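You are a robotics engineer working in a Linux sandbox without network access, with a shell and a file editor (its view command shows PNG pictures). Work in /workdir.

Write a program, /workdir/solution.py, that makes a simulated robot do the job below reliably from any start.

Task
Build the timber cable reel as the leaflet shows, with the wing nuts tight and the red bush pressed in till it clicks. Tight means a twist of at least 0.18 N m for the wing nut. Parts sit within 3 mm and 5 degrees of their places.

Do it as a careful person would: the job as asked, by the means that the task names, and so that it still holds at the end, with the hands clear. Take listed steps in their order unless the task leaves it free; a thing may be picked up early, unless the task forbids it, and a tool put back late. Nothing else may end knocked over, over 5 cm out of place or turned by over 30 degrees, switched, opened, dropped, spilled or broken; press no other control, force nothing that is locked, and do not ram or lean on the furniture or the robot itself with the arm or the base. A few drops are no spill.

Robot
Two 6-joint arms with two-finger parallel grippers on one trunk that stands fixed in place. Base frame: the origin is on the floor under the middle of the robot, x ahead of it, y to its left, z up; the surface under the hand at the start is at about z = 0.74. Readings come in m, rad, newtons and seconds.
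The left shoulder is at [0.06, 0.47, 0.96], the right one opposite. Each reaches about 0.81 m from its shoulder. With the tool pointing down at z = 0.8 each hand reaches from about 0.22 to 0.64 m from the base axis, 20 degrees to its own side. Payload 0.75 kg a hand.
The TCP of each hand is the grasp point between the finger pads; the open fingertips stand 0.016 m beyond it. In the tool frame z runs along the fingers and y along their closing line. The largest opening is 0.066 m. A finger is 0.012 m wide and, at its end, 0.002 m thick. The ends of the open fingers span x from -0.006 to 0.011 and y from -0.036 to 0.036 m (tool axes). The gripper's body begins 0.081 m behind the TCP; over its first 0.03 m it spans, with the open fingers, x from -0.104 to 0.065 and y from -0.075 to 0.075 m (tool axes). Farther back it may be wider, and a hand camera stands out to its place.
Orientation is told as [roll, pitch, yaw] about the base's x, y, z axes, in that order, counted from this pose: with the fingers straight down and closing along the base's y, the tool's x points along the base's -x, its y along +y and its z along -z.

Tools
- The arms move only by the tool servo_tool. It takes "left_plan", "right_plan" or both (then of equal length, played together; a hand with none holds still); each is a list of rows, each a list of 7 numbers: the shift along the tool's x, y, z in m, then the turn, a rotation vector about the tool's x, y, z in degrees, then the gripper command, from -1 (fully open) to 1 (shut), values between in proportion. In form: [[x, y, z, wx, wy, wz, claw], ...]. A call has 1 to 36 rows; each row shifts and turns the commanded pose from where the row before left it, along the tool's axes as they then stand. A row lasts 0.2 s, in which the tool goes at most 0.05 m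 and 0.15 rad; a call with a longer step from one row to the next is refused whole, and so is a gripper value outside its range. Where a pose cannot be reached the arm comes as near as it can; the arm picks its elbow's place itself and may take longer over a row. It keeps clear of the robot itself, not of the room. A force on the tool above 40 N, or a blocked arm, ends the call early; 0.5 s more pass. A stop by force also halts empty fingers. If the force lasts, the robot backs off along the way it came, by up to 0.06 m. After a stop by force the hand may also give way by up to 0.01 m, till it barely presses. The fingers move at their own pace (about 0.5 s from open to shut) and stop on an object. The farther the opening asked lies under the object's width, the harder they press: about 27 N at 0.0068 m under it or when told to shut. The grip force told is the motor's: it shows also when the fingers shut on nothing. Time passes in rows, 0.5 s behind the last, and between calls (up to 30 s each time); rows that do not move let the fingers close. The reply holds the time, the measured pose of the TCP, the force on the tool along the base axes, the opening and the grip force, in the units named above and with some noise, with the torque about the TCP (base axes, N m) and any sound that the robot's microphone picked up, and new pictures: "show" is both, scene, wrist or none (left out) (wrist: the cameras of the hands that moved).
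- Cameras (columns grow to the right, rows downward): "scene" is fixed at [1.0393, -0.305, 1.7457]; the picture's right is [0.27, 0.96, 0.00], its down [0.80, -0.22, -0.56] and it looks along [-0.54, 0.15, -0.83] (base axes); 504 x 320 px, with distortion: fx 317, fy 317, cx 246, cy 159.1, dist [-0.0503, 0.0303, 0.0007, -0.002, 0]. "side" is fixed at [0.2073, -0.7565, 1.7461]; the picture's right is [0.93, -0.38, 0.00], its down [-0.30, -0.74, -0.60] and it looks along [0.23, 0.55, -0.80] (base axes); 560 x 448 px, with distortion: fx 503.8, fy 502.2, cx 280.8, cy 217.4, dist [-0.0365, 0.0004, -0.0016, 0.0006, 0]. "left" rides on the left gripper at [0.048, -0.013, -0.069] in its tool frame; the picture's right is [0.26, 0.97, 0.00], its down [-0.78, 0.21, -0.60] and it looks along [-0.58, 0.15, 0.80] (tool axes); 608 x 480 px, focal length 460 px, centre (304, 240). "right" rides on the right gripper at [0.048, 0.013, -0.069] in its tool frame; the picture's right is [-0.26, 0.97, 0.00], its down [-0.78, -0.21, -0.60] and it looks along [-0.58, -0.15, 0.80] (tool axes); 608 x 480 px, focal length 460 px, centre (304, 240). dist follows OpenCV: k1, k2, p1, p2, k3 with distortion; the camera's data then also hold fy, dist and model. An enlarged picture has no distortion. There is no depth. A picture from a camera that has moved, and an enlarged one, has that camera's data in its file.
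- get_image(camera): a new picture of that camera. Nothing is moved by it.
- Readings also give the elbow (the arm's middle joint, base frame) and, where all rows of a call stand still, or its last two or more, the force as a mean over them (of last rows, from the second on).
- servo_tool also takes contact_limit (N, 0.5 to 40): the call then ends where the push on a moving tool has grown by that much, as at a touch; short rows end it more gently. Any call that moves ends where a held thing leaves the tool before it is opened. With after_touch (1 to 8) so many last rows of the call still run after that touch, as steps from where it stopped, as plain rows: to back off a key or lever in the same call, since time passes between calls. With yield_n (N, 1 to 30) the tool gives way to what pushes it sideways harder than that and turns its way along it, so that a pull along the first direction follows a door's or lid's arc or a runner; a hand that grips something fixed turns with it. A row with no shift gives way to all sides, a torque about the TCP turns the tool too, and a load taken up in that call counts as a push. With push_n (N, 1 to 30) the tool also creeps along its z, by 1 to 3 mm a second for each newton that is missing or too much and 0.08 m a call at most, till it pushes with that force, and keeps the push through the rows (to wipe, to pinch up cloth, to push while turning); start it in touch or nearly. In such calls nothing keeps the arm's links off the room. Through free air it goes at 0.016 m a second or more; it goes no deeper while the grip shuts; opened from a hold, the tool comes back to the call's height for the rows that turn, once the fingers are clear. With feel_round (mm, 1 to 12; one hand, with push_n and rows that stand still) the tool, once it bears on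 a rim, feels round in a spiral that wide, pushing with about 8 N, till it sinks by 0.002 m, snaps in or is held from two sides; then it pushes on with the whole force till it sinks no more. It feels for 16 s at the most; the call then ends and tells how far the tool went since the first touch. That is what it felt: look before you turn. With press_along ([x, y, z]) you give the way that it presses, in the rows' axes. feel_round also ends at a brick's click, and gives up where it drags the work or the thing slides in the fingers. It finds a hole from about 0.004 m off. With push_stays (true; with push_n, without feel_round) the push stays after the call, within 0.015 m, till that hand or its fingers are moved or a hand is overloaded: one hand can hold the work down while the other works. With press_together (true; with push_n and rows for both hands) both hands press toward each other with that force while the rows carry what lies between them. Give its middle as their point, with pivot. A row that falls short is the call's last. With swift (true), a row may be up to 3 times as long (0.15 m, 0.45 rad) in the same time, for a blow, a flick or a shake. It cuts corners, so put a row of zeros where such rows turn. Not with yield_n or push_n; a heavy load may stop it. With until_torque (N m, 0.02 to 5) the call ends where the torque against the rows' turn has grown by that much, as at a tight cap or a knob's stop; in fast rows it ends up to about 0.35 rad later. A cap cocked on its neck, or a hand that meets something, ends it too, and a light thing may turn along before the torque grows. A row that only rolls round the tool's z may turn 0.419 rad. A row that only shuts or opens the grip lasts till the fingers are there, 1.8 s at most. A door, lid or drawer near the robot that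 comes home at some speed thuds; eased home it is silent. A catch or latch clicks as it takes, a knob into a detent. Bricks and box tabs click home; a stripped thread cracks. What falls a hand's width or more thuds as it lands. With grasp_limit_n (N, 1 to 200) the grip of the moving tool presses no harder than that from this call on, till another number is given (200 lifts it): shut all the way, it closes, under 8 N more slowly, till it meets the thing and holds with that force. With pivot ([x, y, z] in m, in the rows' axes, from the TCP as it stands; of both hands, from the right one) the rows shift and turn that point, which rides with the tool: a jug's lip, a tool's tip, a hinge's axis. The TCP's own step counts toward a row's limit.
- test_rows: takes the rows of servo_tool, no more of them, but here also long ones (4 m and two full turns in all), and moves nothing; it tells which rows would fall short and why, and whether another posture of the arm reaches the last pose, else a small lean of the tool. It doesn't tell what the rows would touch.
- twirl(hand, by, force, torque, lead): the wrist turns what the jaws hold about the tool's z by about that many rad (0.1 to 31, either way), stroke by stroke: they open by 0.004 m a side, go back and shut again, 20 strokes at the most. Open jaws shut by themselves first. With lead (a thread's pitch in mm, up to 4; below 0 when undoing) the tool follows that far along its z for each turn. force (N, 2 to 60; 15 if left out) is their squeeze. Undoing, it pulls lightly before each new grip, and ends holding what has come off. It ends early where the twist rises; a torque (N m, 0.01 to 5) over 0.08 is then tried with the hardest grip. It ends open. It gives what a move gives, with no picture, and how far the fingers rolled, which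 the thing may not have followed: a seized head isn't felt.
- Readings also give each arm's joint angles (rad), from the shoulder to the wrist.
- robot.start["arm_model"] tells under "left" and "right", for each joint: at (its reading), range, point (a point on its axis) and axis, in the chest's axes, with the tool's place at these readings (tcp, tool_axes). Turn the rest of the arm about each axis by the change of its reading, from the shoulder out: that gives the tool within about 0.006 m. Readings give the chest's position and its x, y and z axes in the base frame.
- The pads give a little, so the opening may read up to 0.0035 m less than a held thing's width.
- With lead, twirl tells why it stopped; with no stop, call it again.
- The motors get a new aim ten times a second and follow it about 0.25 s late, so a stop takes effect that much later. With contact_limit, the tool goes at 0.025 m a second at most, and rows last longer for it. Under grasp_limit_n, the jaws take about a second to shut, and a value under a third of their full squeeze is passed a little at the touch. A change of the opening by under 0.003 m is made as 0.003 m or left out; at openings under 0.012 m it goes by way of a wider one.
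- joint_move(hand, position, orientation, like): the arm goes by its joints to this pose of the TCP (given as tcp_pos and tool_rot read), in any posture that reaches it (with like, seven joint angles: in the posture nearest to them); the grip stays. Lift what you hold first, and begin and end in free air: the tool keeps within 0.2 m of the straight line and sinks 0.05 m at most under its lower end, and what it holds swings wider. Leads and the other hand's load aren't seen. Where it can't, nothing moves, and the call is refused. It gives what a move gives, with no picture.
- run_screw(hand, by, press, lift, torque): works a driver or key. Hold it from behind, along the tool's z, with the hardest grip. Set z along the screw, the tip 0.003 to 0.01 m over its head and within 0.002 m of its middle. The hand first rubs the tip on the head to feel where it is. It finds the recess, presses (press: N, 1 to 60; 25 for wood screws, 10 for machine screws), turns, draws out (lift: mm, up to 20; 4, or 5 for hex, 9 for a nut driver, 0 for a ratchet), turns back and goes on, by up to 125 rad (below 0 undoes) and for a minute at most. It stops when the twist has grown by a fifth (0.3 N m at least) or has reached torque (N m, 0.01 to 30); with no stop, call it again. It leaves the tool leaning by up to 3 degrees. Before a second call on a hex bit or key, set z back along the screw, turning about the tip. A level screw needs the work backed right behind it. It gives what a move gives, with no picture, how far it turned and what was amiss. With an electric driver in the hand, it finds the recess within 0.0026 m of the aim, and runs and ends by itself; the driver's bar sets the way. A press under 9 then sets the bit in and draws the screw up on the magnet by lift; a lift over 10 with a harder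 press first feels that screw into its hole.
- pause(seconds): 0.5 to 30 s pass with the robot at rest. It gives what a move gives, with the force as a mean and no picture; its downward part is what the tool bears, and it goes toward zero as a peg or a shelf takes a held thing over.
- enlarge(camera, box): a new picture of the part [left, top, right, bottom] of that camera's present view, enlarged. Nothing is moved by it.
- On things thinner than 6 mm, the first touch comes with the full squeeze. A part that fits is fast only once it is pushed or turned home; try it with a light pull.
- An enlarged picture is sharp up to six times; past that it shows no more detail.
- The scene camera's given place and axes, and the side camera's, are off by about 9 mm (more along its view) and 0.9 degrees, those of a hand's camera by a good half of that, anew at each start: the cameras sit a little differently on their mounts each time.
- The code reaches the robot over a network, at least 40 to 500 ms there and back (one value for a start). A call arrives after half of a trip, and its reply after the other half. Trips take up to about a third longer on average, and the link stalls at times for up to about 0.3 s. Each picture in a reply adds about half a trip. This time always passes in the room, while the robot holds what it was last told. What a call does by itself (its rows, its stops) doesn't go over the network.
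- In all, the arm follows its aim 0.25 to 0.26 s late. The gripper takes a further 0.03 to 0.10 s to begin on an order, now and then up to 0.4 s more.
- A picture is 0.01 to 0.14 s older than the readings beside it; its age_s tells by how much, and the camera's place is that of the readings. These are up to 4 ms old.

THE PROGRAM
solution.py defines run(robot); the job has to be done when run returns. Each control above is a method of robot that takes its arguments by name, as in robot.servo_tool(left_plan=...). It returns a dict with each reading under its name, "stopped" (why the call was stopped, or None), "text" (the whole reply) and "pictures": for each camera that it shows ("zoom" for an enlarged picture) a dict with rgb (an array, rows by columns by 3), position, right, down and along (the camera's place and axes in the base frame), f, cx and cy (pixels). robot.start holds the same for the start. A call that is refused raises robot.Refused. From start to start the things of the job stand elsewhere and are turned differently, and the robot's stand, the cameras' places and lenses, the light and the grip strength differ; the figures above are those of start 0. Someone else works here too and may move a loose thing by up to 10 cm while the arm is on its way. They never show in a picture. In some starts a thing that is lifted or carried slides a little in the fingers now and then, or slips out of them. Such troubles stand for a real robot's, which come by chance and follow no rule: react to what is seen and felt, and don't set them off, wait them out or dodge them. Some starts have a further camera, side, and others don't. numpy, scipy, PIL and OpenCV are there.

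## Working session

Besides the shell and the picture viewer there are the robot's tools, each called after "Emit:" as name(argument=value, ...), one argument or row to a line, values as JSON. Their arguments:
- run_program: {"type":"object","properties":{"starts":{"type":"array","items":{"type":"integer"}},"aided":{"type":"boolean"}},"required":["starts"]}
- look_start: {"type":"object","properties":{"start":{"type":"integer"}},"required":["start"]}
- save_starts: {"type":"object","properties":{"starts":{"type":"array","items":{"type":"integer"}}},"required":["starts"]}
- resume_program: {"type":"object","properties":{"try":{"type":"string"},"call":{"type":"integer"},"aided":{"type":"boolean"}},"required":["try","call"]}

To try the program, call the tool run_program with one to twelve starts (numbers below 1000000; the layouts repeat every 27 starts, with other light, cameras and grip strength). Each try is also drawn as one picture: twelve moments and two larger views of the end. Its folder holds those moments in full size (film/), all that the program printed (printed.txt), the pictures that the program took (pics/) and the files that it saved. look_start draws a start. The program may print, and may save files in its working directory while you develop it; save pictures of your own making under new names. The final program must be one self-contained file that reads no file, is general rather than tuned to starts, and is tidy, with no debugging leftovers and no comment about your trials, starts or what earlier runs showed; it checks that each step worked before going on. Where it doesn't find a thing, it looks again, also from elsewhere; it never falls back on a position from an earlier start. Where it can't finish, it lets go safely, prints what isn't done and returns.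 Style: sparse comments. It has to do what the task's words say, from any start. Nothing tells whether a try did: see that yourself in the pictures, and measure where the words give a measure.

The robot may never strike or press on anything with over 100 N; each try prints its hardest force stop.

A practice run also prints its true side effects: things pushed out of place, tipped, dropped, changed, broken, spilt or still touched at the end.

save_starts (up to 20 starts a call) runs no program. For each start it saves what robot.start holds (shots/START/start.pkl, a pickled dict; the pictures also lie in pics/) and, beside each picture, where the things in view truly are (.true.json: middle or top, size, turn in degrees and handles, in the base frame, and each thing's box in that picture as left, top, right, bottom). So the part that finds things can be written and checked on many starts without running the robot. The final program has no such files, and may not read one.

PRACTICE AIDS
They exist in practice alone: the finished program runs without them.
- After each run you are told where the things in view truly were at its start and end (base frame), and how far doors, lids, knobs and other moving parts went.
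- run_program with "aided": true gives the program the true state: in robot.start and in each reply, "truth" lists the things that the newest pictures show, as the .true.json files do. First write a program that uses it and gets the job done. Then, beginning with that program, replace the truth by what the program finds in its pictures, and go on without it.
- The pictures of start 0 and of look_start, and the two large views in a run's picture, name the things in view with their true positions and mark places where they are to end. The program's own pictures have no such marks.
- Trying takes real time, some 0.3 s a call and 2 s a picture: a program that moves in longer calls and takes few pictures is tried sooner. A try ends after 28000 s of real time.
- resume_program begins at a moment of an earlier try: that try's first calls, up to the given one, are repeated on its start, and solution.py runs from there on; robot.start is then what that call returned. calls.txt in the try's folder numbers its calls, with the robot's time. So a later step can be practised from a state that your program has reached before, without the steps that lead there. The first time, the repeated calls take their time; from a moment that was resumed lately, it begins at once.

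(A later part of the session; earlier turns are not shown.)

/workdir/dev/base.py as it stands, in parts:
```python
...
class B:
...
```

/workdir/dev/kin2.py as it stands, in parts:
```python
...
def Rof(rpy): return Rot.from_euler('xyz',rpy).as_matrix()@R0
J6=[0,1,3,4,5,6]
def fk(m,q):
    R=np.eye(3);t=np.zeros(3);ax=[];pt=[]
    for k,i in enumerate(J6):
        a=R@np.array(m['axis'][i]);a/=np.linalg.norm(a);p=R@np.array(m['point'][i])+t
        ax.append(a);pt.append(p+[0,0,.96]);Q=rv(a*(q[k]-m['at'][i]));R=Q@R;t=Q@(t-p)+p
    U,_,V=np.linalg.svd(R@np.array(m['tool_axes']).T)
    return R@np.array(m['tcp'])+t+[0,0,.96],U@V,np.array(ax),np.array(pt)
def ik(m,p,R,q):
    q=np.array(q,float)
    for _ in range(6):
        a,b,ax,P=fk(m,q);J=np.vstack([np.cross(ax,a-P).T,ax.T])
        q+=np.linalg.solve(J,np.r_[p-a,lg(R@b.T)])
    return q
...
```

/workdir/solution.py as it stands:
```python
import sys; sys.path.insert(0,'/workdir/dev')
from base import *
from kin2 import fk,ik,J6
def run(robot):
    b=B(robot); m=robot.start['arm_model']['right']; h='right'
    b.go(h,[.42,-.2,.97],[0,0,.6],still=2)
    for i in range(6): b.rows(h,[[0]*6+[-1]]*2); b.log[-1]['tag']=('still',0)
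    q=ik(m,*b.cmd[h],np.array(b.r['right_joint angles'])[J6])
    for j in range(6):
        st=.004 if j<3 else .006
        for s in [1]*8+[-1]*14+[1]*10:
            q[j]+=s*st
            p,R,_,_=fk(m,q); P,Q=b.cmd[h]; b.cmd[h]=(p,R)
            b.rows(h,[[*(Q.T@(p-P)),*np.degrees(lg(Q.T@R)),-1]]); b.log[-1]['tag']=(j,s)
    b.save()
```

Emit:
run_program(
  starts=[20,7,3,11],
)

```text
start 20: the program ran to its end; ended at 190 s after 199 calls; force stops 0; side effects: none; picture: runs/006_start20/film.png
truly, at the start (base frame, m): lower flange middle [0.316, -0.107, 0.803], turned -8.0 degrees; spindle tube middle [0.499, -0.197, 0.797], turned -65.0 degrees; upper flange middle [0.401, -0.438, 0.756], turned -100.0 degrees; stave middle [0.385, 0.107, 0.796], turned -90.0 degrees; stave middle [0.385, 0.159, 0.796], turned -90.0 degrees; stave middle [0.385, 0.211, 0.796], turned -90.0 degrees; stave middle [0.385, 0.263, 0.796], turned -90.0 degrees; stave middle [0.48, 0.107, 0.796], turned -90.0 degrees; stave middle [0.48, 0.159, 0.796], turned -90.0 degrees; stave middle [0.48, 0.211, 0.796], turned -90.0 degrees; stave middle [0.48, 0.263, 0.796], turned -90.0 degrees; thick washer middle [0.225, 0.095, 0.758], turned -90.0 degrees; thick washer middle [0.225, 0.155, 0.758], turned -90.0 degrees; thick washer middle [0.225, 0.215, 0.758], turned -90.0 degrees; thick washer middle [0.225, 0.275, 0.758], turned -90.0 degrees; wing nut middle [0.588, 0.158, 0.748], turned -103.0 degrees
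truly, at the end (base frame, m): lower flange middle [0.316, -0.107, 0.803], turned -8.0 degrees; spindle tube middle [0.499, -0.197, 0.797], turned -65.0 degrees; upper flange middle [0.401, -0.438, 0.756], turned -100.0 degrees; stave middle [0.385, 0.107, 0.796], turned -90.0 degrees; stave middle [0.385, 0.159, 0.796], turned -90.0 degrees; stave middle [0.385, 0.211, 0.796], turned -90.0 degrees; stave middle [0.385, 0.263, 0.796], turned -90.0 degrees; stave middle [0.48, 0.107, 0.796], turned -90.0 degrees; stave middle [0.48, 0.159, 0.796], turned -90.0 degrees; stave middle [0.48, 0.211, 0.796], turned -90.0 degrees; stave middle [0.48, 0.263, 0.796], turned -90.0 degrees; thick washer middle [0.225, 0.095, 0.758], turned -90.0 degrees; thick washer middle [0.225, 0.155, 0.758], turned -90.0 degrees; thick washer middle [0.225, 0.215, 0.758], turned -90.0 degrees; thick washer middle [0.225, 0.275, 0.758], turned -90.0 degrees; wing nut middle [0.588, 0.158, 0.748], turned -103.0 degrees
right err [-2.   3.5  1.5] [ 0.3  0.5 -0.3] [4.1, 3.4, 2.0] None 2.3

start 7: the program ran to its end; ended at 187 s after 199 calls; force stops 0; side effects: none; picture: runs/006_start7/film.png
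truly, at the start (base frame, m): lower flange middle [0.439, -0.16, 0.803], turned -88.0 degrees; spindle tube middle [0.484, -0.394, 0.797], turned -103.0 degrees; upper flange middle [0.452, -0.564, 0.756], turned -89.0 degrees; stave middle [0.435, 0.057, 0.796], turned -90.0 degrees; stave middle [0.435, 0.109, 0.796], turned -90.0 degrees; stave middle [0.435, 0.161, 0.796], turned -90.0 degrees; stave middle [0.435, 0.213, 0.796], turned -90.0 degrees; stave middle [0.53, 0.057, 0.796], turned -90.0 degrees; stave middle [0.53, 0.109, 0.796], turned -90.0 degrees; stave middle [0.53, 0.161, 0.796], turned -90.0 degrees; stave middle [0.53, 0.213, 0.796], turned -90.0 degrees; thick washer middle [0.275, 0.045, 0.758], turned -90.0 degrees; thick washer middle [0.275, 0.105, 0.758], turned -90.0 degrees; thick washer middle [0.275, 0.165, 0.758], turned -90.0 degrees; thick washer middle [0.275, 0.225, 0.758], turned -90.0 degrees; wing nut middle [0.432, 0.007, 0.748], turned 84.0 degrees
truly, at the end (base frame, m): lower flange middle [0.439, -0.16, 0.803], turned -88.0 degrees; spindle tube middle [0.484, -0.394, 0.797], turned -103.0 degrees; upper flange middle [0.452, -0.564, 0.756], turned -89.0 degrees; stave middle [0.435, 0.057, 0.796], turned -90.0 degrees; stave middle [0.435, 0.109, 0.796], turned -90.0 degrees; stave middle [0.435, 0.161, 0.796], turned -90.0 degrees; stave middle [0.435, 0.213, 0.796], turned -90.0 degrees; stave middle [0.53, 0.057, 0.796], turned -90.0 degrees; stave middle [0.53, 0.109, 0.796], turned -90.0 degrees; stave middle [0.53, 0.161, 0.796], turned -90.0 degrees; stave middle [0.53, 0.213, 0.796], turned -90.0 degrees; thick washer middle [0.275, 0.045, 0.758], turned -90.0 degrees; thick washer middle [0.275, 0.105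, 0.758], turned -90.0 degrees; thick washer middle [0.275, 0.165, 0.758], turned -90.0 degrees; thick washer middle [0.275, 0.225, 0.758], turned -90.0 degrees; wing nut middle [0.432, 0.007, 0.748], turned 84.0 degrees
right err [0.  1.1 5.4] [ 0.5 -0.6 -0.5] [1.1, 1.5, 4.1] None 2.1

start 3: the program ran to its end; ended at 213 s after 199 calls; force stops 0; side effects: none; picture: runs/006_start3/film.png
truly, at the start (base frame, m): lower flange middle [0.567, -0.13, 0.803], turned -95.0 degrees; spindle tube middle [0.604, -0.306, 0.797], turned -102.0 degrees; upper flange middle [0.524, -0.478, 0.756], turned -81.0 degrees; stave middle [0.535, 0.057, 0.796], turned -90.0 degrees; stave middle [0.535, 0.109, 0.796], turned -90.0 degrees; stave middle [0.535, 0.161, 0.796], turned -90.0 degrees; stave middle [0.535, 0.213, 0.796], turned -90.0 degrees; stave middle [0.63, 0.057, 0.796], turned -90.0 degrees; stave middle [0.63, 0.109, 0.796], turned -90.0 degrees; stave middle [0.63, 0.161, 0.796], turned -90.0 degrees; stave middle [0.63, 0.213, 0.796], turned -90.0 degrees; thick washer middle [0.375, 0.045, 0.758], turned -90.0 degrees; thick washer middle [0.375, 0.105, 0.758], turned -90.0 degrees; thick washer middle [0.375, 0.165, 0.758], turned -90.0 degrees; thick washer middle [0.375, 0.225, 0.758], turned -90.0 degrees; wing nut middle [0.44, 0.211, 0.756], turned 143.0 degrees
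truly, at the end (base frame, m): lower flange middle [0.567, -0.13, 0.803], turned -95.0 degrees; spindle tube middle [0.604, -0.306, 0.797], turned -102.0 degrees; upper flange middle [0.524, -0.478, 0.756], turned -81.0 degrees; stave middle [0.535, 0.057, 0.796], turned -90.0 degrees; stave middle [0.535, 0.109, 0.796], turned -90.0 degrees; stave middle [0.535, 0.161, 0.796], turned -90.0 degrees; stave middle [0.535, 0.213, 0.796], turned -90.0 degrees; stave middle [0.63, 0.057, 0.796], turned -90.0 degrees; stave middle [0.63, 0.109, 0.796], turned -90.0 degrees; stave middle [0.63, 0.161, 0.796], turned -90.0 degrees; stave middle [0.63, 0.213, 0.796], turned -90.0 degrees; thick washer middle [0.375, 0.045, 0.758], turned -90.0 degrees; thick washer middle [0.375, 0.105, 0.758], turned -90.0 degrees; thick washer middle [0.375, 0.165, 0.758], turned -90.0 degrees; thick washer middle [0.375, 0.225, 0.758], turned -90.0 degrees; wing nut middle [0.44, 0.211, 0.756], turned 143.0 degrees
right err [1.  0.2 4.2] [ 0.6 -0.3 -0.4] [0.4, -0.8, 3.1] None 2.1

start 11: the program ran to its end; ended at 165 s after 199 calls; force stops 0; side effects: none; picture: runs/006_start11/film.png
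truly, at the start (base frame, m): lower flange middle [0.43, -0.114, 0.803], turned 179.0 degrees; spindle tube middle [0.591, -0.218, 0.797], turned -53.0 degrees; upper flange middle [0.595, -0.518, 0.756], turned -178.0 degrees; stave middle [0.485, 0.107, 0.796], turned -90.0 degrees; stave middle [0.485, 0.159, 0.796], turned -90.0 degrees; stave middle [0.485, 0.211, 0.796], turned -90.0 degrees; stave middle [0.485, 0.263, 0.796], turned -90.0 degrees; stave middle [0.58, 0.107, 0.796], turned -90.0 degrees; stave middle [0.58, 0.159, 0.796], turned -90.0 degrees; stave middle [0.58, 0.211, 0.796], turned -90.0 degrees; stave middle [0.58, 0.263, 0.796], turned -90.0 degrees; thick washer middle [0.325, 0.095, 0.758], turned -90.0 degrees; thick washer middle [0.325, 0.155, 0.758], turned -90.0 degrees; thick washer middle [0.325, 0.215, 0.758], turned -90.0 degrees; thick washer middle [0.325, 0.275, 0.758], turned -90.0 degrees; wing nut middle [0.408, 0.397, 0.748], turned -52.0 degrees
truly, at the end (base frame, m): lower flange middle [0.43, -0.114, 0.803], turned 179.0 degrees; spindle tube middle [0.591, -0.218, 0.797], turned -53.0 degrees; upper flange middle [0.595, -0.518, 0.756], turned -178.0 degrees; stave middle [0.485, 0.107, 0.796], turned -90.0 degrees; stave middle [0.485, 0.159, 0.796], turned -90.0 degrees; stave middle [0.485, 0.211, 0.796], turned -90.0 degrees; stave middle [0.485, 0.263, 0.796], turned -90.0 degrees; stave middle [0.58, 0.107, 0.796], turned -90.0 degrees; stave middle [0.58, 0.159, 0.796], turned -90.0 degrees; stave middle [0.58, 0.211, 0.796], turned -90.0 degrees; stave middle [0.58, 0.263, 0.796], turned -90.0 degrees; thick washer middle [0.325, 0.095, 0.758], turned -90.0 degrees; thick washer middle [0.325,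 0.155, 0.758], turned -90.0 degrees; thick washer middle [0.325, 0.215, 0.758], turned -90.0 degrees; thick washer middle [0.325, 0.275, 0.758], turned -90.0 degrees; wing nut middle [0.408, 0.397, 0.748], turned -52.0 degrees
right err [-0.6  0.4  1.6] [ 0.3  0.  -0.3] [1.4, 1.0, 1.4] None 2.0
```

```bash
cd /workdir/dev; cat > kin3.py <<'EOF'
from kin2 import *
import sys
L=pickle.load(open(f'/workdir/runs/006_start{sys.argv[1]}/log.pkl','rb'));m=L[0]['arm_model']['right']
rec={}
for l in L[2:]:
    q0=np.array(l['right_joint angles'])[J6]
    q=ik(m,np.array(l['right_tcp_pos']),Rof(l['right_tool_rot']),q0); qc=ik(m,*l['cmd']['right'],q0)
    a,b,ax,P=fk(m,q);J=np.vstack([np.cross(ax,a-P).T,ax.T]);tau=J.T@np.r_[l['right_contact_force'],l['right_wrist_torque']]
    j,s=l['tag']
    if j=='still': print(np.round((qc-q)*1e3,1),np.round(tau,2))
    else: rec.setdefault(j,[]).append(((qc-q)[j]*1e3,tau[j]))
for j in rec:
    r=np.array(rec[j]);print(j,'lag',' '.join(f'{x:.0f}' for x in r[:,0]));print('  tau',' '.join(f'{x:.1f}' for x in r[:,1]))
EOF
python3 kin3.py 20; python3 kin3.py 7;  python3 kin3.py 3 | tail -12
```

```text
[ -4.9  -3.7  10.4  -9.4 -11.2  -8.3] [ 0.36 -0.69 -1.7   0.09 -0.82 -0.02]
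[ -5.   -3.5   9.7  -9.4 -10.7  -8.5] [-0.31 -0.5  -1.47 -0.18 -0.76  0.01]
[ -5.   -3.1   8.8  -9.4 -10.2  -8.4] [-0.24 -0.55 -1.38 -0.2  -0.62 -0.02]
[ -5.   -3.1   8.8  -9.4 -10.2  -8.4] [-0.52 -0.14 -1.11 -0.29 -0.65  0.  ]
[-5.1 -2.9  8.1 -9.4 -9.7 -8.5] [ 0.16 -0.4  -1.33  0.02 -0.72  0.  ]
[-5.1 -2.9  8.1 -9.4 -9.7 -8.5] [ 0.13 -0.31 -1.18 -0.03 -0.65 -0.02]
0 lag -1 2 3 3 3 2 5 3 -1 -1 2 -0 -1 1 3 2 0 1 -2 -2 -2 -0 4 5 10 9 8 8 8 7 7 4
  tau -0.0 -0.1 -0.2 -0.6 -0.2 0.1 0.0 -0.0 -0.2 0.1 0.5 0.1 0.2 -0.1 0.2 -0.2 -0.0 0.4 -0.2 0.2 0.2 0.2 -0.1 0.2 -0.1 -0.5 -0.3 -0.1 0.4 -0.3 -0.2 -0.2
1 lag 2 6 10 10 14 15 9 10 6 2 -3 -7 -10 -14 -17 -20 -16 -20 -19 -21 -18 -22 -14 -9 -6 -2 2 6 10 8 10 8
  tau -0.8 -1.4 -1.1 0.5 -0.5 -1.4 0.1 -0.1 0.5 1.1 -0.1 0.6 1.1 1.2 0.1 1.0 -0.2 0.9 0.6 1.3 0.6 1.6 0.9 0.1 0.1 -0.5 -1.2 -0.3 -0.5 0.1 -0.9 -0.5
2 lag -1 -0 -0 -6 -2 2 2 5 3 -1 0 -2 -1 2 0 -3 -7 -5 -8 -4 -3 -7 -2 -2 2 -5 2 7 7 5 9 4
  tau -1.5 -0.8 0.2 -1.5 2.1 -1.2 -1.5 -0.0 0.2 2.7 1.3 2.5 2.4 1.8 2.6 -0.4 2.7 2.5 0.7 2.2 2.4 0.1 0.6 -1.6 -1.8 -2.1 1.6 0.9 0.7 -1.4 0.3 -1.0
3 lag -2 -3 -5 -6 -5 -6 -7 -3 -9 -13 -10 -11 -9 -15 -8 -14 -12 -9 -15 -13 -7 -13 -7 -6 -2 -4 -5 1 -6 -2 -3 -6
  tau -0.1 0.1 0.1 0.0 -0.2 -0.1 -0.1 -0.1 0.0 0.1 0.1 -0.0 -0.1 0.3 -0.1 -0.1 0.1 -0.0 0.1 0.0 -0.0 0.2 -0.2 -0.0 0.0 0.0 -0.1 -0.0 -0.1 -0.3 -0.2 -0.1
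4 lag -1 4 3 1 7 6 4 6 3 -3 -3 3 6 0 -4 -5 1 2 -4 -0 3 -3 3 4 5 8 7 1 1 4 3 9
  tau 0.9 -1.1 -0.5 0.1 -0.8 -0.4 -0.9 -0.9 -0.9 1.3 0.2 -0.7 -0.5 0.9 0.4 0.4 0.7 -0.4 0.7 0.5 -0.1 0.4 0.2 0.5 -0.3 -0.3 -0.2 0.1 1.0 0.5 -0.3 -1.6
5 lag 6 11 17 7 9 8 8 14 7 1 3 -1 -2 -1 -0 3 8 1 1 2 -1 -2 6 3 9 5 7 10 13 4 10 13
  tau -0.0 -0.0 -0.0 -0.0 -0.0 -0.0 -0.0 -0.1 -0.0 -0.0 -0.0 0.0 -0.0 -0.0 -0.0 -0.0 -0.0 0.0 -0.0 0.0 0.0 0.0 0.0 -0.0 0.0 -0.0 -0.0 -0.0 -0.0 -0.0 -0.0 -0.0
[ -1.3  10.2   1.4  -1.3   1.5 -10.1] [-0.05 -1.48 -1.29 -0.06 -0.06 -0.01]
[ -1.8  10.3  -0.2  -1.3   2.9 -10.5] [-0.13 -1.2  -1.08 -0.12 -0.07 -0.01]
[ -1.9   9.1   1.   -1.4   1.  -10.6] [-0.05 -0.97 -0.71 -0.13  0.08 -0.01]
[ -1.7   9.1  -0.   -1.4   2.  -10.4] [-0.34 -1.09 -0.68 -0.19  0.22 -0.  ]
[ -1.3   9.7  -2.6  -1.4   4.  -10. ] [-0.17 -1.2  -0.74 -0.16  0.18 -0.02]
[-1.4  8.5 -1.5 -1.6  2.  -9.1] [-0.06 -1.26 -0.85 -0.1   0.11  0.01]
0 lag -0 3 2 1 1 2 1 1 -3 -2 -3 -2 -4 -3 -3 -4 -3 -4 -2 -4 -3 -4 -0 2 1 2 2 2 1 4 2 3
  tau -0.2 0.5 0.1 -0.2 -0.1 -0.5 -0.2 0.4 -0.1 0.4 -0.2 0.0 0.5 0.4 0.0 -0.3 0.2 -0.2 -0.0 0.0 -0.2 -0.0 0.2 0.1 -0.3 -0.2 -0.5 0.1 0.5 0.0 0.0 0.1
1 lag 5 9 9 9 10 10 9 7 4 -0 -4 -7 -11 -15 -19 -20 -20 -23 -24 -19 -23 -26 -22 -17 -13 -9 -5 -1 3 7 10 7
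  tau -1.1 -0.5 -1.2 -0.2 -0.3 -0.4 -0.3 -0.3 0.0 0.1 0.6 0.8 0.5 1.3 0.4 1.1 0.9 2.1 1.7 0.6 1.2 1.5 0.9 0.7 0.1 0.4 -0.6 -1.0 -1.0 -0.5 -0.8 -0.2
2 lag 4 6 10 4 2 4 5 5 -0 -4 -7 -8 -5 -6 -7 -8 -3 -6 -4 -6 -3 -3 2 4 9 5 6 4 6 6 2 7
  tau 0.1 0.0 -1.7 -1.5 -1.7 -0.5 -2.2 -1.9 0.6 2.1 3.6 2.5 3.4 0.6 3.1 1.2 3.4 1.2 3.2 2.1 2.8 2.9 0.5 -1.8 -1.0 -1.9 -2.1 -0.2 -2.0 -1.0 -2.4 -1.0
3 lag -0 -0 -1 -2 -2 -3 -4 -1 -5 -4 -10 -11 -10 -11 -8 -7 -7 -8 -8 -9 -10 -9 -3 -4 2 -1 -2 -3 -5 1 0 -1
  tau -0.1 0.0 -0.3 -0.0 0.1 -0.1 -0.1 -0.1 0.1 0.0 0.3 0.1 0.0 0.3 0.2 0.0 0.1 0.0 0.1 0.0 0.2 0.2 0.0 -0.0 -0.3 -0.1 0.0 0.1 -0.0 -0.2 -0.0 -0.2
4 lag 6 3 3 6 8 5 4 9 3 0 -6 -0 -7 -3 -9 -5 -10 -4 -10 -5 -8 -5 2 3 7 6 4 4 10 10 9 8
  tau -0.6 0.2 0.3 -0.5 -0.7 -0.0 0.0 -1.2 -0.5 -0.2 1.3 0.0 0.9 -0.0 1.0 -0.0 0.9 -0.1 1.1 -0.2 0.6 -0.1 -0.5 0.0 -0.4 -1.0 0.0 0.0 -1.2 -0.8 -0.7 -0.9
5 lag 5 8 8 10 7 9 6 7 1 0 -6 -2 -3 -3 -4 -4 -6 -3 -5 -5 -7 -3 5 6 7 8 9 12 8 9 10 8
  tau -0.0 -0.0 0.0 -0.0 0.0 -0.0 -0.0 -0.0 -0.0 0.1 0.0 -0.0 0.0 0.0 0.0 0.0 0.0 0.0 0.0 0.0 0.0 0.0 0.0 -0.0 -0.1 0.0 -0.0 -0.0 -0.0 0.0 -0.0 -0.0
0 lag 5 5 1 4 4 4 4 5 -1 1 1 -1 -3 -1 0 1 0 -4 -3 2 -0 -2 2 2 3 7 2 2 5 4 0 2
  tau -0.3 -0.4 -0.0 -0.4 -0.0 0.3 -0.0 -0.1 0.3 -0.2 -0.0 0.3 0.5 0.2 0.4 0.1 0.3 0.1 0.2 0.1 0.1 -0.1 -0.1 -0.1 0.2 -0.1 0.2 -0.0 -0.3 0.2 -0.2 -0.4
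1 lag 7 8 13 12 8 12 11 11 6 3 -1 -5 -10 -14 -16 -15 -20 -22 -25 -18 -22 -24 -20 -16 -10 -7 -2 2 5 9 12 9
  tau -0.4 -1.2 -1.0 -1.4 -0.2 -0.9 -0.7 -0.8 -0.0 0.6 0.0 1.1 0.1 0.8 0.9 0.6 1.3 1.5 2.4 1.0 1.7 1.9 1.1 1.4 0.5 0.6 -0.7 -0.7 -0.4 -0.6 -1.1 -0.2
2 lag 4 4 4 4 6 12 8 5 1 -5 -6 -11 -6 -5 -2 -5 -5 -4 -5 -3 1 -2 1 2 8 1 2 5 4 7 5 0
  tau -0.9 -1.1 -0.9 -1.6 0.5 -1.7 -1.9 -1.9 -0.0 1.9 0.5 2.7 3.0 2.6 2.2 1.8 2.5 2.3 3.2 2.9 2.0 2.4 -0.4 -2.2 -1.0 -2.2 0.3 -2.1 -0.1 -2.1 -2.0 -1.9
3 lag -2 1 -5 1 -1 1 -5 1 -5 -9 -13 -4 -7 -9 -12 -4 -10 -11 -12 -13 -7 -11 -5 -1 -7 -1 2 -3 3 -2 -1 3
  tau -0.0 -0.1 -0.2 -0.2 0.1 0.1 0.0 -0.2 -0.3 -0.0 -0.2 -0.1 -0.0 0.1 0.2 -0.0 0.1 0.2 -0.0 0.1 0.0 0.0 0.1 -0.1 0.2 -0.1 -0.1 -0.1 -0.1 -0.0 0.0 -0.0
4 lag 3 4 8 6 1 7 3 9 3 3 -4 -3 -7 -1 -4 1 -5 4 3 -4 -8 2 8 5 -1 5 2 8 5 4 8 5
  tau -0.4 -0.3 -1.5 -0.6 0.3 -0.6 0.4 -1.4 -0.8 -0.2 0.5 0.4 0.7 -0.3 0.5 -0.5 0.5 -0.5 0.2 1.6 1.6 -0.2 -0.4 0.0 0.2 -0.7 0.1 -0.5 -0.9 -0.7 -1.2 -0.4
5 lag 8 9 5 10 7 7 2 5 -1 -5 -2 0 4 -2 -3 0 2 -4 -6 -2 1 -5 1 7 4 7 7 7 3 3 9 3
  tau 0.0 -0.0 -0.0 -0.0 0.0 -0.1 0.0 -0.0 -0.0 0.1 0.0 -0.0 0.0 -0.0 -0.0 -0.0 -0.1 -0.0 0.0 0.0 -0.0 0.0 0.0 0.0 0.0 -0.0 -0.0 -0.0 0.0 -0.0 -0.1 0.0
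```

```bash
cd /workdir; df -h . | tail -1; mkdir -p src; cat > src/a_math.py <<'EOF'
"""Builds the timber cable reel: tube, eight staves, upper flange, washers, wing nuts, red bush."""
import cv2
import numpy as np

cv2.setNumThreads(1)
MM = 0.001
DEG = np.pi / 180
BENCH = 0.74
X, Y, Z = np.eye(3)


class Trouble(Exception):
    """A step did not work out."""


# ---------------------------------------------------------------- poses

def unit(v):
    return v / (np.linalg.norm(v, axis=-1, keepdims=True) + 1e-12)


def norm(v):
    return float(np.linalg.norm(v))


def wrap(a, period=2 * np.pi):
    return (a + period / 2) % period - period / 2


def heading(a):
    return np.array([np.cos(a), np.sin(a), 0.0])


def bearing(v):
    return float(np.arctan2(v[1], v[0]))


def rot(v):
    return cv2.Rodrigues(np.asarray(v, float))[0]


def rotvec(R):
    v = 0.5 * np.array([R[2, 1] - R[1, 2], R[0, 2] - R[2, 0], R[1, 0] - R[0, 1]])
    s, c = norm(v), (R[0, 0] + R[1, 1] + R[2, 2] - 1) / 2
    if s < 1e-6:
        return v if c > 0 else cv2.Rodrigues(np.ascontiguousarray(R[:3, :3]))[0].ravel()
    return v * np.arctan2(s, c) / s


def swing(a, b):
    """The least rotation that takes direction a to direction b."""
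    v = np.cross(a, b)
    return rot(unit(v) * np.arctan2(norm(v), a @ b))


def pose(p=(0, 0, 0), R=None):
    T = np.eye(4)
    T[:3, 3] = p
    if R is not None:
        T[:3, :3] = R
    return T


def flat(x, y, z, yaw=0.0):
    return pose((x, y, z), rot(Z * yaw))


def inv(T):
    return pose(-T[:3, :3].T @ T[:3, 3], T[:3, :3].T)


def put(T, P):
    return np.asarray(P, float) @ T[:3, :3].T + T[:3, 3]


def at(T):
    return T[:3, 3].copy()


def yaw_of(T):
    return bearing(T[:3, 0])


def lean_of(T):
    return float(np.arccos(np.clip(T[2, 2], -1, 1)))


def moved(T, v):
    return pose(v) @ T


def nudge(T, d):
    """T shifted by d[:3] and turned about its own origin by d[3:], both along the outer axes."""
    return pose(T[:3, 3] + d[:3], rot(d[3:]) @ T[:3, :3])


def gap(A, B):
    """The nudge that takes B to A."""
    return np.r_[A[:3, 3] - B[:3, 3], rotvec(A[:3, :3] @ B[:3, :3].T)]


def levelled(T):
    return pose(at(T), swing(T[:3, 2], Z) @ T[:3, :3])


def skew(v):
    return np.array([[0, -v[2], v[1]], [v[2], 0, -v[0]], [-v[1], v[0], 0]])


def downward(yaw, pitch=0.0):
    """Tool axes with the camera looking toward yaw, the fingers leaning that way by pitch."""
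    return rot(Z * yaw) @ rot(-Y * pitch) @ np.diag([-1.0, 1.0, -1.0])
EOF
cat > src/b_arm.py <<'EOF'


# ---------------------------------------------------------------- arms

WRIST_TO_TOOL = np.array([[0.0, 0, 1], [0, 1, 0], [-1, 0, 0]])
OPENING = 0.066
# Half the band in which friction holds each joint against its command, in rad.
STICTION = np.array([3.0, 15.0, 5.5, 4.0, 5.0, 4.5]) * 1e-3


class Arm:
    """One arm: its kinematics, the error of its readings and its moves. Poses are true poses."""

    def __init__(self, robot, side):
        self.robot, self.side, self.reply = robot, side, robot.start
        model = robot.start['arm_model'][side]
        joints = [0, 1, 3, 4, 5, 6]
        points = np.array(model['point'] + [model['tcp']])
        self.mirror = 1 if side == 'right' else -1
        self.signs = np.array([self.mirror, 1, 1, self.mirror, 1, self.mirror])
        self.base = points[1] + robot.start['chest position']
        self.links = [norm(points[b] - points[a]) for a, b in ((1, 3), (3, 5), (5, 7))]
        upper = points[3] - points[1]
        self.rest = np.arctan2(upper[2], upper[:2] @ unit(points[5, :2] - points[1, :2])) + model['at'][1]
        self.limits = np.array(model['range'])[joints]
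        self.error = np.zeros(16)
        self.load = 0.0
        self.slack = np.zeros(6)
        self.claw = -1.0
        self.read(robot.start)
        self.lens = inv(self.chain(self.q)[0]) @ camera_pose(robot.start['pictures'][side])

    def chain(self, q):
        """Tool pose, joint axes and points on them, for the arm without errors."""
        turn = rot(Z * q[0])
        lift = self.rest - q[1]
        elbow = self.base + turn @ np.array([np.cos(lift), 0, np.sin(lift)]) * self.links[0]
        fore = turn @ rot(Y * (q[1] + q[2] - np.pi / 2))
        wrist = elbow + fore[:, 0] * self.links[1]
        hand = fore @ rot(X * q[3]) @ rot(Y * q[4])
        T = pose(wrist + hand[:, 0] * self.links[2], hand @ rot(X * q[5]) @ WRIST_TO_TOOL)
        axes = np.array([Z, turn[:, 1], turn[:, 1], fore[:, 0], hand[:, 1], hand[:, 0]])
        return T, axes, np.array([self.base, self.base, elbow, wrist, wrist, wrist])

    def place_wrist(self, azimuth, out, up, pointing):
        """The first five joints for a wrist place and a finger direction, or None."""
        a, b, _ = self.links
        span = np.hypot(out, up)
        if not 0.12 < span < a + b - 1e-4:
            return None
        lift = np.arctan2(up, out) + np.arccos((a * a + span * span - b * b) / (2 * a * span))
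        pitch = np.arctan2(up - a * np.sin(lift), out - a * np.cos(lift))
        d = (rot(Z * azimuth) @ rot(-Y * pitch)).T @ pointing
        shoulder = self.rest - lift
        return np.array([azimuth, shoulder, np.pi / 2 - shoulder - pitch,
                         np.arctan2(d[1], -d[2]), np.arccos(np.clip(d[0], -1, 1)), 0.0])

    def unchain(self, T):
        w = at(T) - T[:3, 2] * self.links[2] - self.base
        q = self.place_wrist(bearing(w), np.hypot(w[0], w[1]), w[2], T[:3, 2])
        if q is not None:
            x = self.chain(q)[0][:3, :3].T @ T[:3, 0]
            q[5] = np.arctan2(x[1], x[0])
        return q

    def torques(self, q, load):
        """Gravity's torque on each joint, from rough link masses."""
        T, axes, points = self.chain(q)
        places = np.array([(points[1] + points[2]) / 2, (points[2] + points[3]) / 2, put(T, (0, 0, -0.115)), at(T)])
        weights = np.array([7.8, 6.9, 8.8, load]) * (np.arange(6)[:, None] <= [1, 2, 4, 4])
        arms = weights @ places - weights.sum(1)[:, None] * points
        return axes[:, 1] * arms[:, 0] - axes[:, 0] * arms[:, 1]

    def bend(self, q, load=None):
        """True joint angles less the read ones."""
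        give = np.r_[0, self.error[12:16], 0]
        return self.error[:6] + give * (self.torques(q, self.load if load is None else load) - [0, 6, 3.5, 0, 0, 0])

    def true(self, q, load=None):
        return self.chain(q + self.bend(q, load))[0]

    def mount(self):
        return nudge(self.lens, self.error[6:12])

    def solve(self, T, spare=0.0):
        """Joint readings at which the tool truly is at T, or None."""
        aim = self.unchain(T)
        if aim is None:
            return None
        q = aim - self.bend(aim - self.bend(aim))
        room = np.minimum(q - self.limits[:, 0], self.limits[:, 1] - q)
        straight = np.pi / 2 - self.rest
        if room.min() < 0.03 + spare or q[2] < straight + 0.12 + spare or q[4] < 0.15 + spare or abs(q[3]) > 2.0:
            return None
        return q

    def read(self, reply):
        self.reply = reply
        angles = np.array(reply[self.side + '_joint angles'])[[0, 1, 3, 4, 5, 6]] * self.signs
        roll, pitch, yaw = reply[self.side + '_tool_rot']
        T = pose(reply[self.side + '_tcp_pos'], rot(Z * yaw) @ rot(Y * pitch) @ rot(X * roll) @ downward(0))
        q = self.unchain(T)
        self.q = q if q is not None and np.abs(q - angles).max() < 0.02 else angles

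    @property
    def tool(self):
        return self.true(self.q)

    @property
    def width(self):
        return self.reply[self.side + '_width']

    def set_opening(self, width):
        self.claw = float(np.clip(1 - 2 * width / OPENING, -1, 1))

    def send(self, rows, **options):
        rows = [[float(v) for v in row] + [self.claw] for row in rows]
        self.read(self.robot.servo_tool(**{self.side + '_plan': rows}, **options))
        return self.reply

    def follow(self, path, settle=0, **options):
        """Runs through joint readings, leading each joint by its friction. False if it ended early."""
        path = list(path)
        while path:
            part, path = path[:32], path[32:]
            before, start = self.q, self.q + self.slack
            last, slack, T, rows = self.q, self.slack.copy(), self.chain(start)[0], []
            for q in part:
                step = q - last
                slack = np.where(np.abs(step) > 4e-4, np.sign(step) * STICTION, slack)
                U = self.chain(q + slack)[0]
                D = inv(T) @ U
                pure_roll = np.abs(step[:5]).max() < 1e-9
                count = int(max(norm(at(D)) / 0.049, norm(rotvec(D)) / 0.148)) + 1
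                for k in range(count):
                    V = T @ pose(at(D) / count, rot(rotvec(D) / count))
                    E = inv(T) @ (U if k == count - 1 and count == 1 else V)
                    rows.append(np.r_[at(E), rotvec(E) / DEG])
                    T = T @ E
                last = q
            rows += [np.zeros(6)] * (0 if path else settle)
            for k in range(0, len(rows), 36):
                final = not path and k + 36 >= len(rows)
                reply = self.send(rows[k:k + 36], **{n: v for n, v in options.items() if final or n != 'show'})
                if reply['stopped'] or 'out of reach' in reply['text']:
                    self.slack = np.zeros(6)
                    return False
            travel = np.abs(self.q - before) > 4 * STICTION
            self.slack = np.where(travel, slack, np.clip(last + slack - self.q, -STICTION, STICTION))
        return True

    def arc(self, goal, pace=1.0):
        """Joint readings from here to goal, with the wrist going round the shoulder."""
        ends = []
        for q in (self.q, goal):
            T, _, points = self.chain(q)
            w = points[3] - self.base
            ends.append(np.r_[q[0], w @ heading(q[0]), w[2], rot(-Z * q[0]) @ T[:3, 2], q[5]])
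        d = gap(self.chain(goal)[0], self.chain(self.q)[0])
        turn = norm(ends[1][3:6] - ends[0][3:6]) + abs(goal[5] - self.q[5] - goal[0] + self.q[0])
        count = int(max(norm(d[:3]) / 0.042, abs(goal[0] - self.q[0]) / 0.1, turn / 0.135) / pace) + 1
        path = []
        for t in np.arange(1, count) / count:
            s = ends[0] + t * (ends[1] - ends[0])
            q = self.place_wrist(s[0], s[1], s[2], rot(Z * s[0]) @ unit(s[3:6]))
            q[5] = s[6]
            path.append(q)
        return path + [goal]

    def line(self, goal, step=0.03):
        start = self.tool
        d = gap(goal, start)
        count = int(max(norm(d[:3]) / step, norm(d[3:]) / 0.12)) + 1
        path = [self.solve(nudge(start, d * (k + 1) / count), -0.025) for k in range(count)]
        if any(q is None for q in path) or np.abs(np.diff([self.q] + path, axis=0)).max() > 1.0:
            raise Trouble('the %s hand cannot go straight there' % self.side)
        return path


def camera_pose(picture):
    u, _, v = np.linalg.svd(np.stack([picture['right'], picture['down'], picture['along']], 1))
    return pose(picture['position'], u @ v)
EOF
cat > dev/hook.py <<'EOF'
import pickle, time
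class Logged:
    """Wraps the robot and logs every call."""
    def __init__(s, robot, n0=0):
        s._r=robot; s.start=robot.start; s.Refused=robot.Refused; s.n=n0; s._f=open('log.pkl','wb'); s.t0=time.time(); s.npic=0
        s._dump('start',{},robot.start)
    def _dump(s,name,k,r):
        q={a:b for a,b in r.items() if a!='pictures'}
        q['pictures']={c:{a:b for a,b in p.items() if a!='rgb'} for c,p in r.get('pictures',{}).items()}
        for c in q['pictures']: q['pictures'][c]['sum']=int(r['pictures'][c]['rgb'][::7,::7].sum()); s.npic+=1
        pickle.dump((s.n,name,k,q),s._f); s._f.flush()
    def __getattr__(s,name):
        f=getattr(s._r,name)
        def g(**k):
            r=f(**k); s.n+=1; s._dump(name,k,r); return r
        return g
def load(run, pics=True):
    import glob, cv2, os, json, numpy as np
    d=run if '/' in run else '/workdir/runs/'+run
    L=[]
    with open(d+'/log.pkl','rb') as f:
        while True:
            try: L.append(pickle.load(f))
            except EOFError: break
    files={}
    for j in sorted(glob.glob(d+'/pics/*.json'),key=lambda x:int(os.path.basename(x).split('_')[0])):
        if j.endswith('true.json'): continue
        files.setdefault(os.path.basename(j).split('_')[1][:-5],[]).append((j[:-5]+'.png',json.load(open(j))))
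    for n,name,k,r in L:
        for c,p in r['pictures'].items():
            fl=files.get(c,[])
            for i,(fn,js) in enumerate(fl):
                if np.allclose(js['position'],p['position'],atol=1e-6) and abs(js['cx']-p['cx'])<.06 and abs(js.get('age_s',0)-p.get('age_s',0))<1e-6:
                    p['file']=fn; del fl[:i+1]; break
    return L
def pic(p):
    import cv2
    q=dict(p); q['rgb']=cv2.imread(p['file'])[...,::-1].copy(); return q
EOF
cat > src/x_collect.py <<'EOF'

import sys; sys.path.insert(0,'/workdir/dev')
from hook import Logged
def run(robot):
    robot=Logged(robot)
    rng=np.random.default_rng(1)
    T={}
    for t in robot.start['truth']: T.setdefault(t['name'],[]).append(t)
    F=np.array(T['lower flange'][0]['centre']); F[2]=.77
    for side in('right','left'):
        a=Arm(robot,side); home=a.q.copy()
        goals=[]
        while len(goals)<26:
            R=rot(np.r_[rng.normal(size=2)*.45,0])@downward(rng.uniform(-np.pi,np.pi))
            C=pose((0,0,0),R)@a.lens
            d=C[:3,:3]@unit(np.array([rng.uniform(-.1,.1),rng.uniform(-.28,-.15),1]))
            if d[2]>-.62: continue
            p=F-d*rng.uniform(.27,.42)-at(C)
            if p[2]<.96 or p[0]>.62 or p[0]<.22 or R[2,2]>-.55: continue
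            q=a.solve(pose(p,R),.12)
            if q is not None: goals.append(q)
        goals.sort(key=lambda q:q[5])
        for i,q in enumerate(goals):
            ok=a.follow(a.arc(q),settle=1,show='wrist')
            print(side,ok,np.round(gap(a.tool,a.true(q))*[1e3,1e3,1e3,57,57,57],1))
            if i in(5,15):
                for j in(0,3,4,5):
                    for sg in(1,-1):
                        e=np.zeros(6);e[j]=sg*.06
                        a.follow([q+e,q+e,q+e,q+e/2,q],settle=1,show='wrist')
        a.follow(a.arc(a.solve(pose((.3,-.4*a.mirror,1.05),downward(0)))))
EOF
cat src/a_math.py src/b_arm.py src/x_collect.py > solution.py; python3 - <<'EOF'
import pickle,sys
sys.path.insert(0,'/workdir')
from solution import *
class R: pass
for s in range(4):
    r=R(); r.start=pickle.load(open(f'/workdir/shots/{s}/start.pkl','rb'))
    for side in('left','right'):
        a=Arm(r,side); print(a.q.round(4),r.start[side+'_joint angles'],np.round(a.links,4),round(a.rest,4),a.base,at(a.lens).round(4),rotvec(a.lens).round(4))
EOF
```

```text
/dev/vda        252G  1.7G   80G   2% /
[-0.526  -0.0223  1.5475 -0.0018  1.6315 -0.525 ] [0.525, -0.023, 0.0, 1.55, 0.002, 1.63, 0.522] [0.3058 0.3    0.1997] 1.3748 [0.0601 0.4702 0.9599] [ 0.0477 -0.0121 -0.0693] [-0.5445 -0.4198  1.2651]
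[1.0687e+00 3.8670e-01 9.6290e-01 1.1000e-03 1.8087e+00 1.0619e+00] [1.07, 0.387, 0.0, 0.962, 0.002, 1.808, 1.063] [0.3058 0.3001 0.1997] 1.3749 [ 0.0601 -0.4698  0.9599] [ 0.0483  0.0125 -0.0695] [-0.4504 -0.5825  1.7606]
[-6.9360e-01  6.2400e-02  1.5233e+00  7.0000e-04  1.5708e+00 -6.9060e-01] [0.693, 0.061, 0.0, 1.524, 0.0, 1.571, 0.689] [0.3058 0.3    0.1997] 1.3749 [0.0601 0.4701 0.9601] [ 0.0483 -0.0126 -0.0694] [-0.5441 -0.4196  1.265 ]
[9.3580e-01 4.1500e-01 1.1337e+00 9.0000e-04 1.6085e+00 9.3080e-01] [0.935, 0.417, 0.0, 1.131, 0.002, 1.613, 0.929] [0.3058 0.3    0.1997] 1.3748 [ 0.0601 -0.4699  0.9601] [ 0.0471  0.0128 -0.0698] [-0.4464 -0.5829  1.7583]
[-8.9950e-01  2.5800e-01  1.4709e+00  1.0000e-04  1.4305e+00 -8.9650e-01] [0.899, 0.257, 0.0, 1.471, 0.0, 1.431, 0.895] [0.3059 0.3    0.1998] 1.375 [0.06   0.47   0.9601] [ 0.0474 -0.0125 -0.0694] [-0.5443 -0.4215  1.2653]
[0.9141 0.3308 1.3946 0.0021 1.433  0.9107] [0.915, 0.332, 0.0, 1.395, 0.002, 1.433, 0.909] [0.3059 0.3001 0.1998] 1.3749 [ 0.06   -0.47    0.9601] [ 0.0481  0.012  -0.0689] [-0.4496 -0.5845  1.7598]
[-7.2620e-01  1.9530e-01  1.4847e+00  3.0000e-04  1.4779e+00 -7.2320e-01] [0.726, 0.195, 0.0, 1.485, 0.002, 1.478, 0.723] [0.3058 0.3    0.1998] 1.3747 [0.0599 0.4699 0.9601] [ 0.0484 -0.0126 -0.0696] [-0.5411 -0.4176  1.2636]
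[ 9.1140e-01  3.0500e-01  1.2600e+00 -7.0000e-04  1.5938e+00  9.0730e-01] [0.911, 0.304, 0.0, 1.26, 0.0, 1.593, 0.908] [0.3058 0.3    0.1997] 1.3749 [ 0.0599 -0.4701  0.9601] [ 0.0472  0.0126 -0.0697] [-0.4474 -0.5818  1.7589]
```

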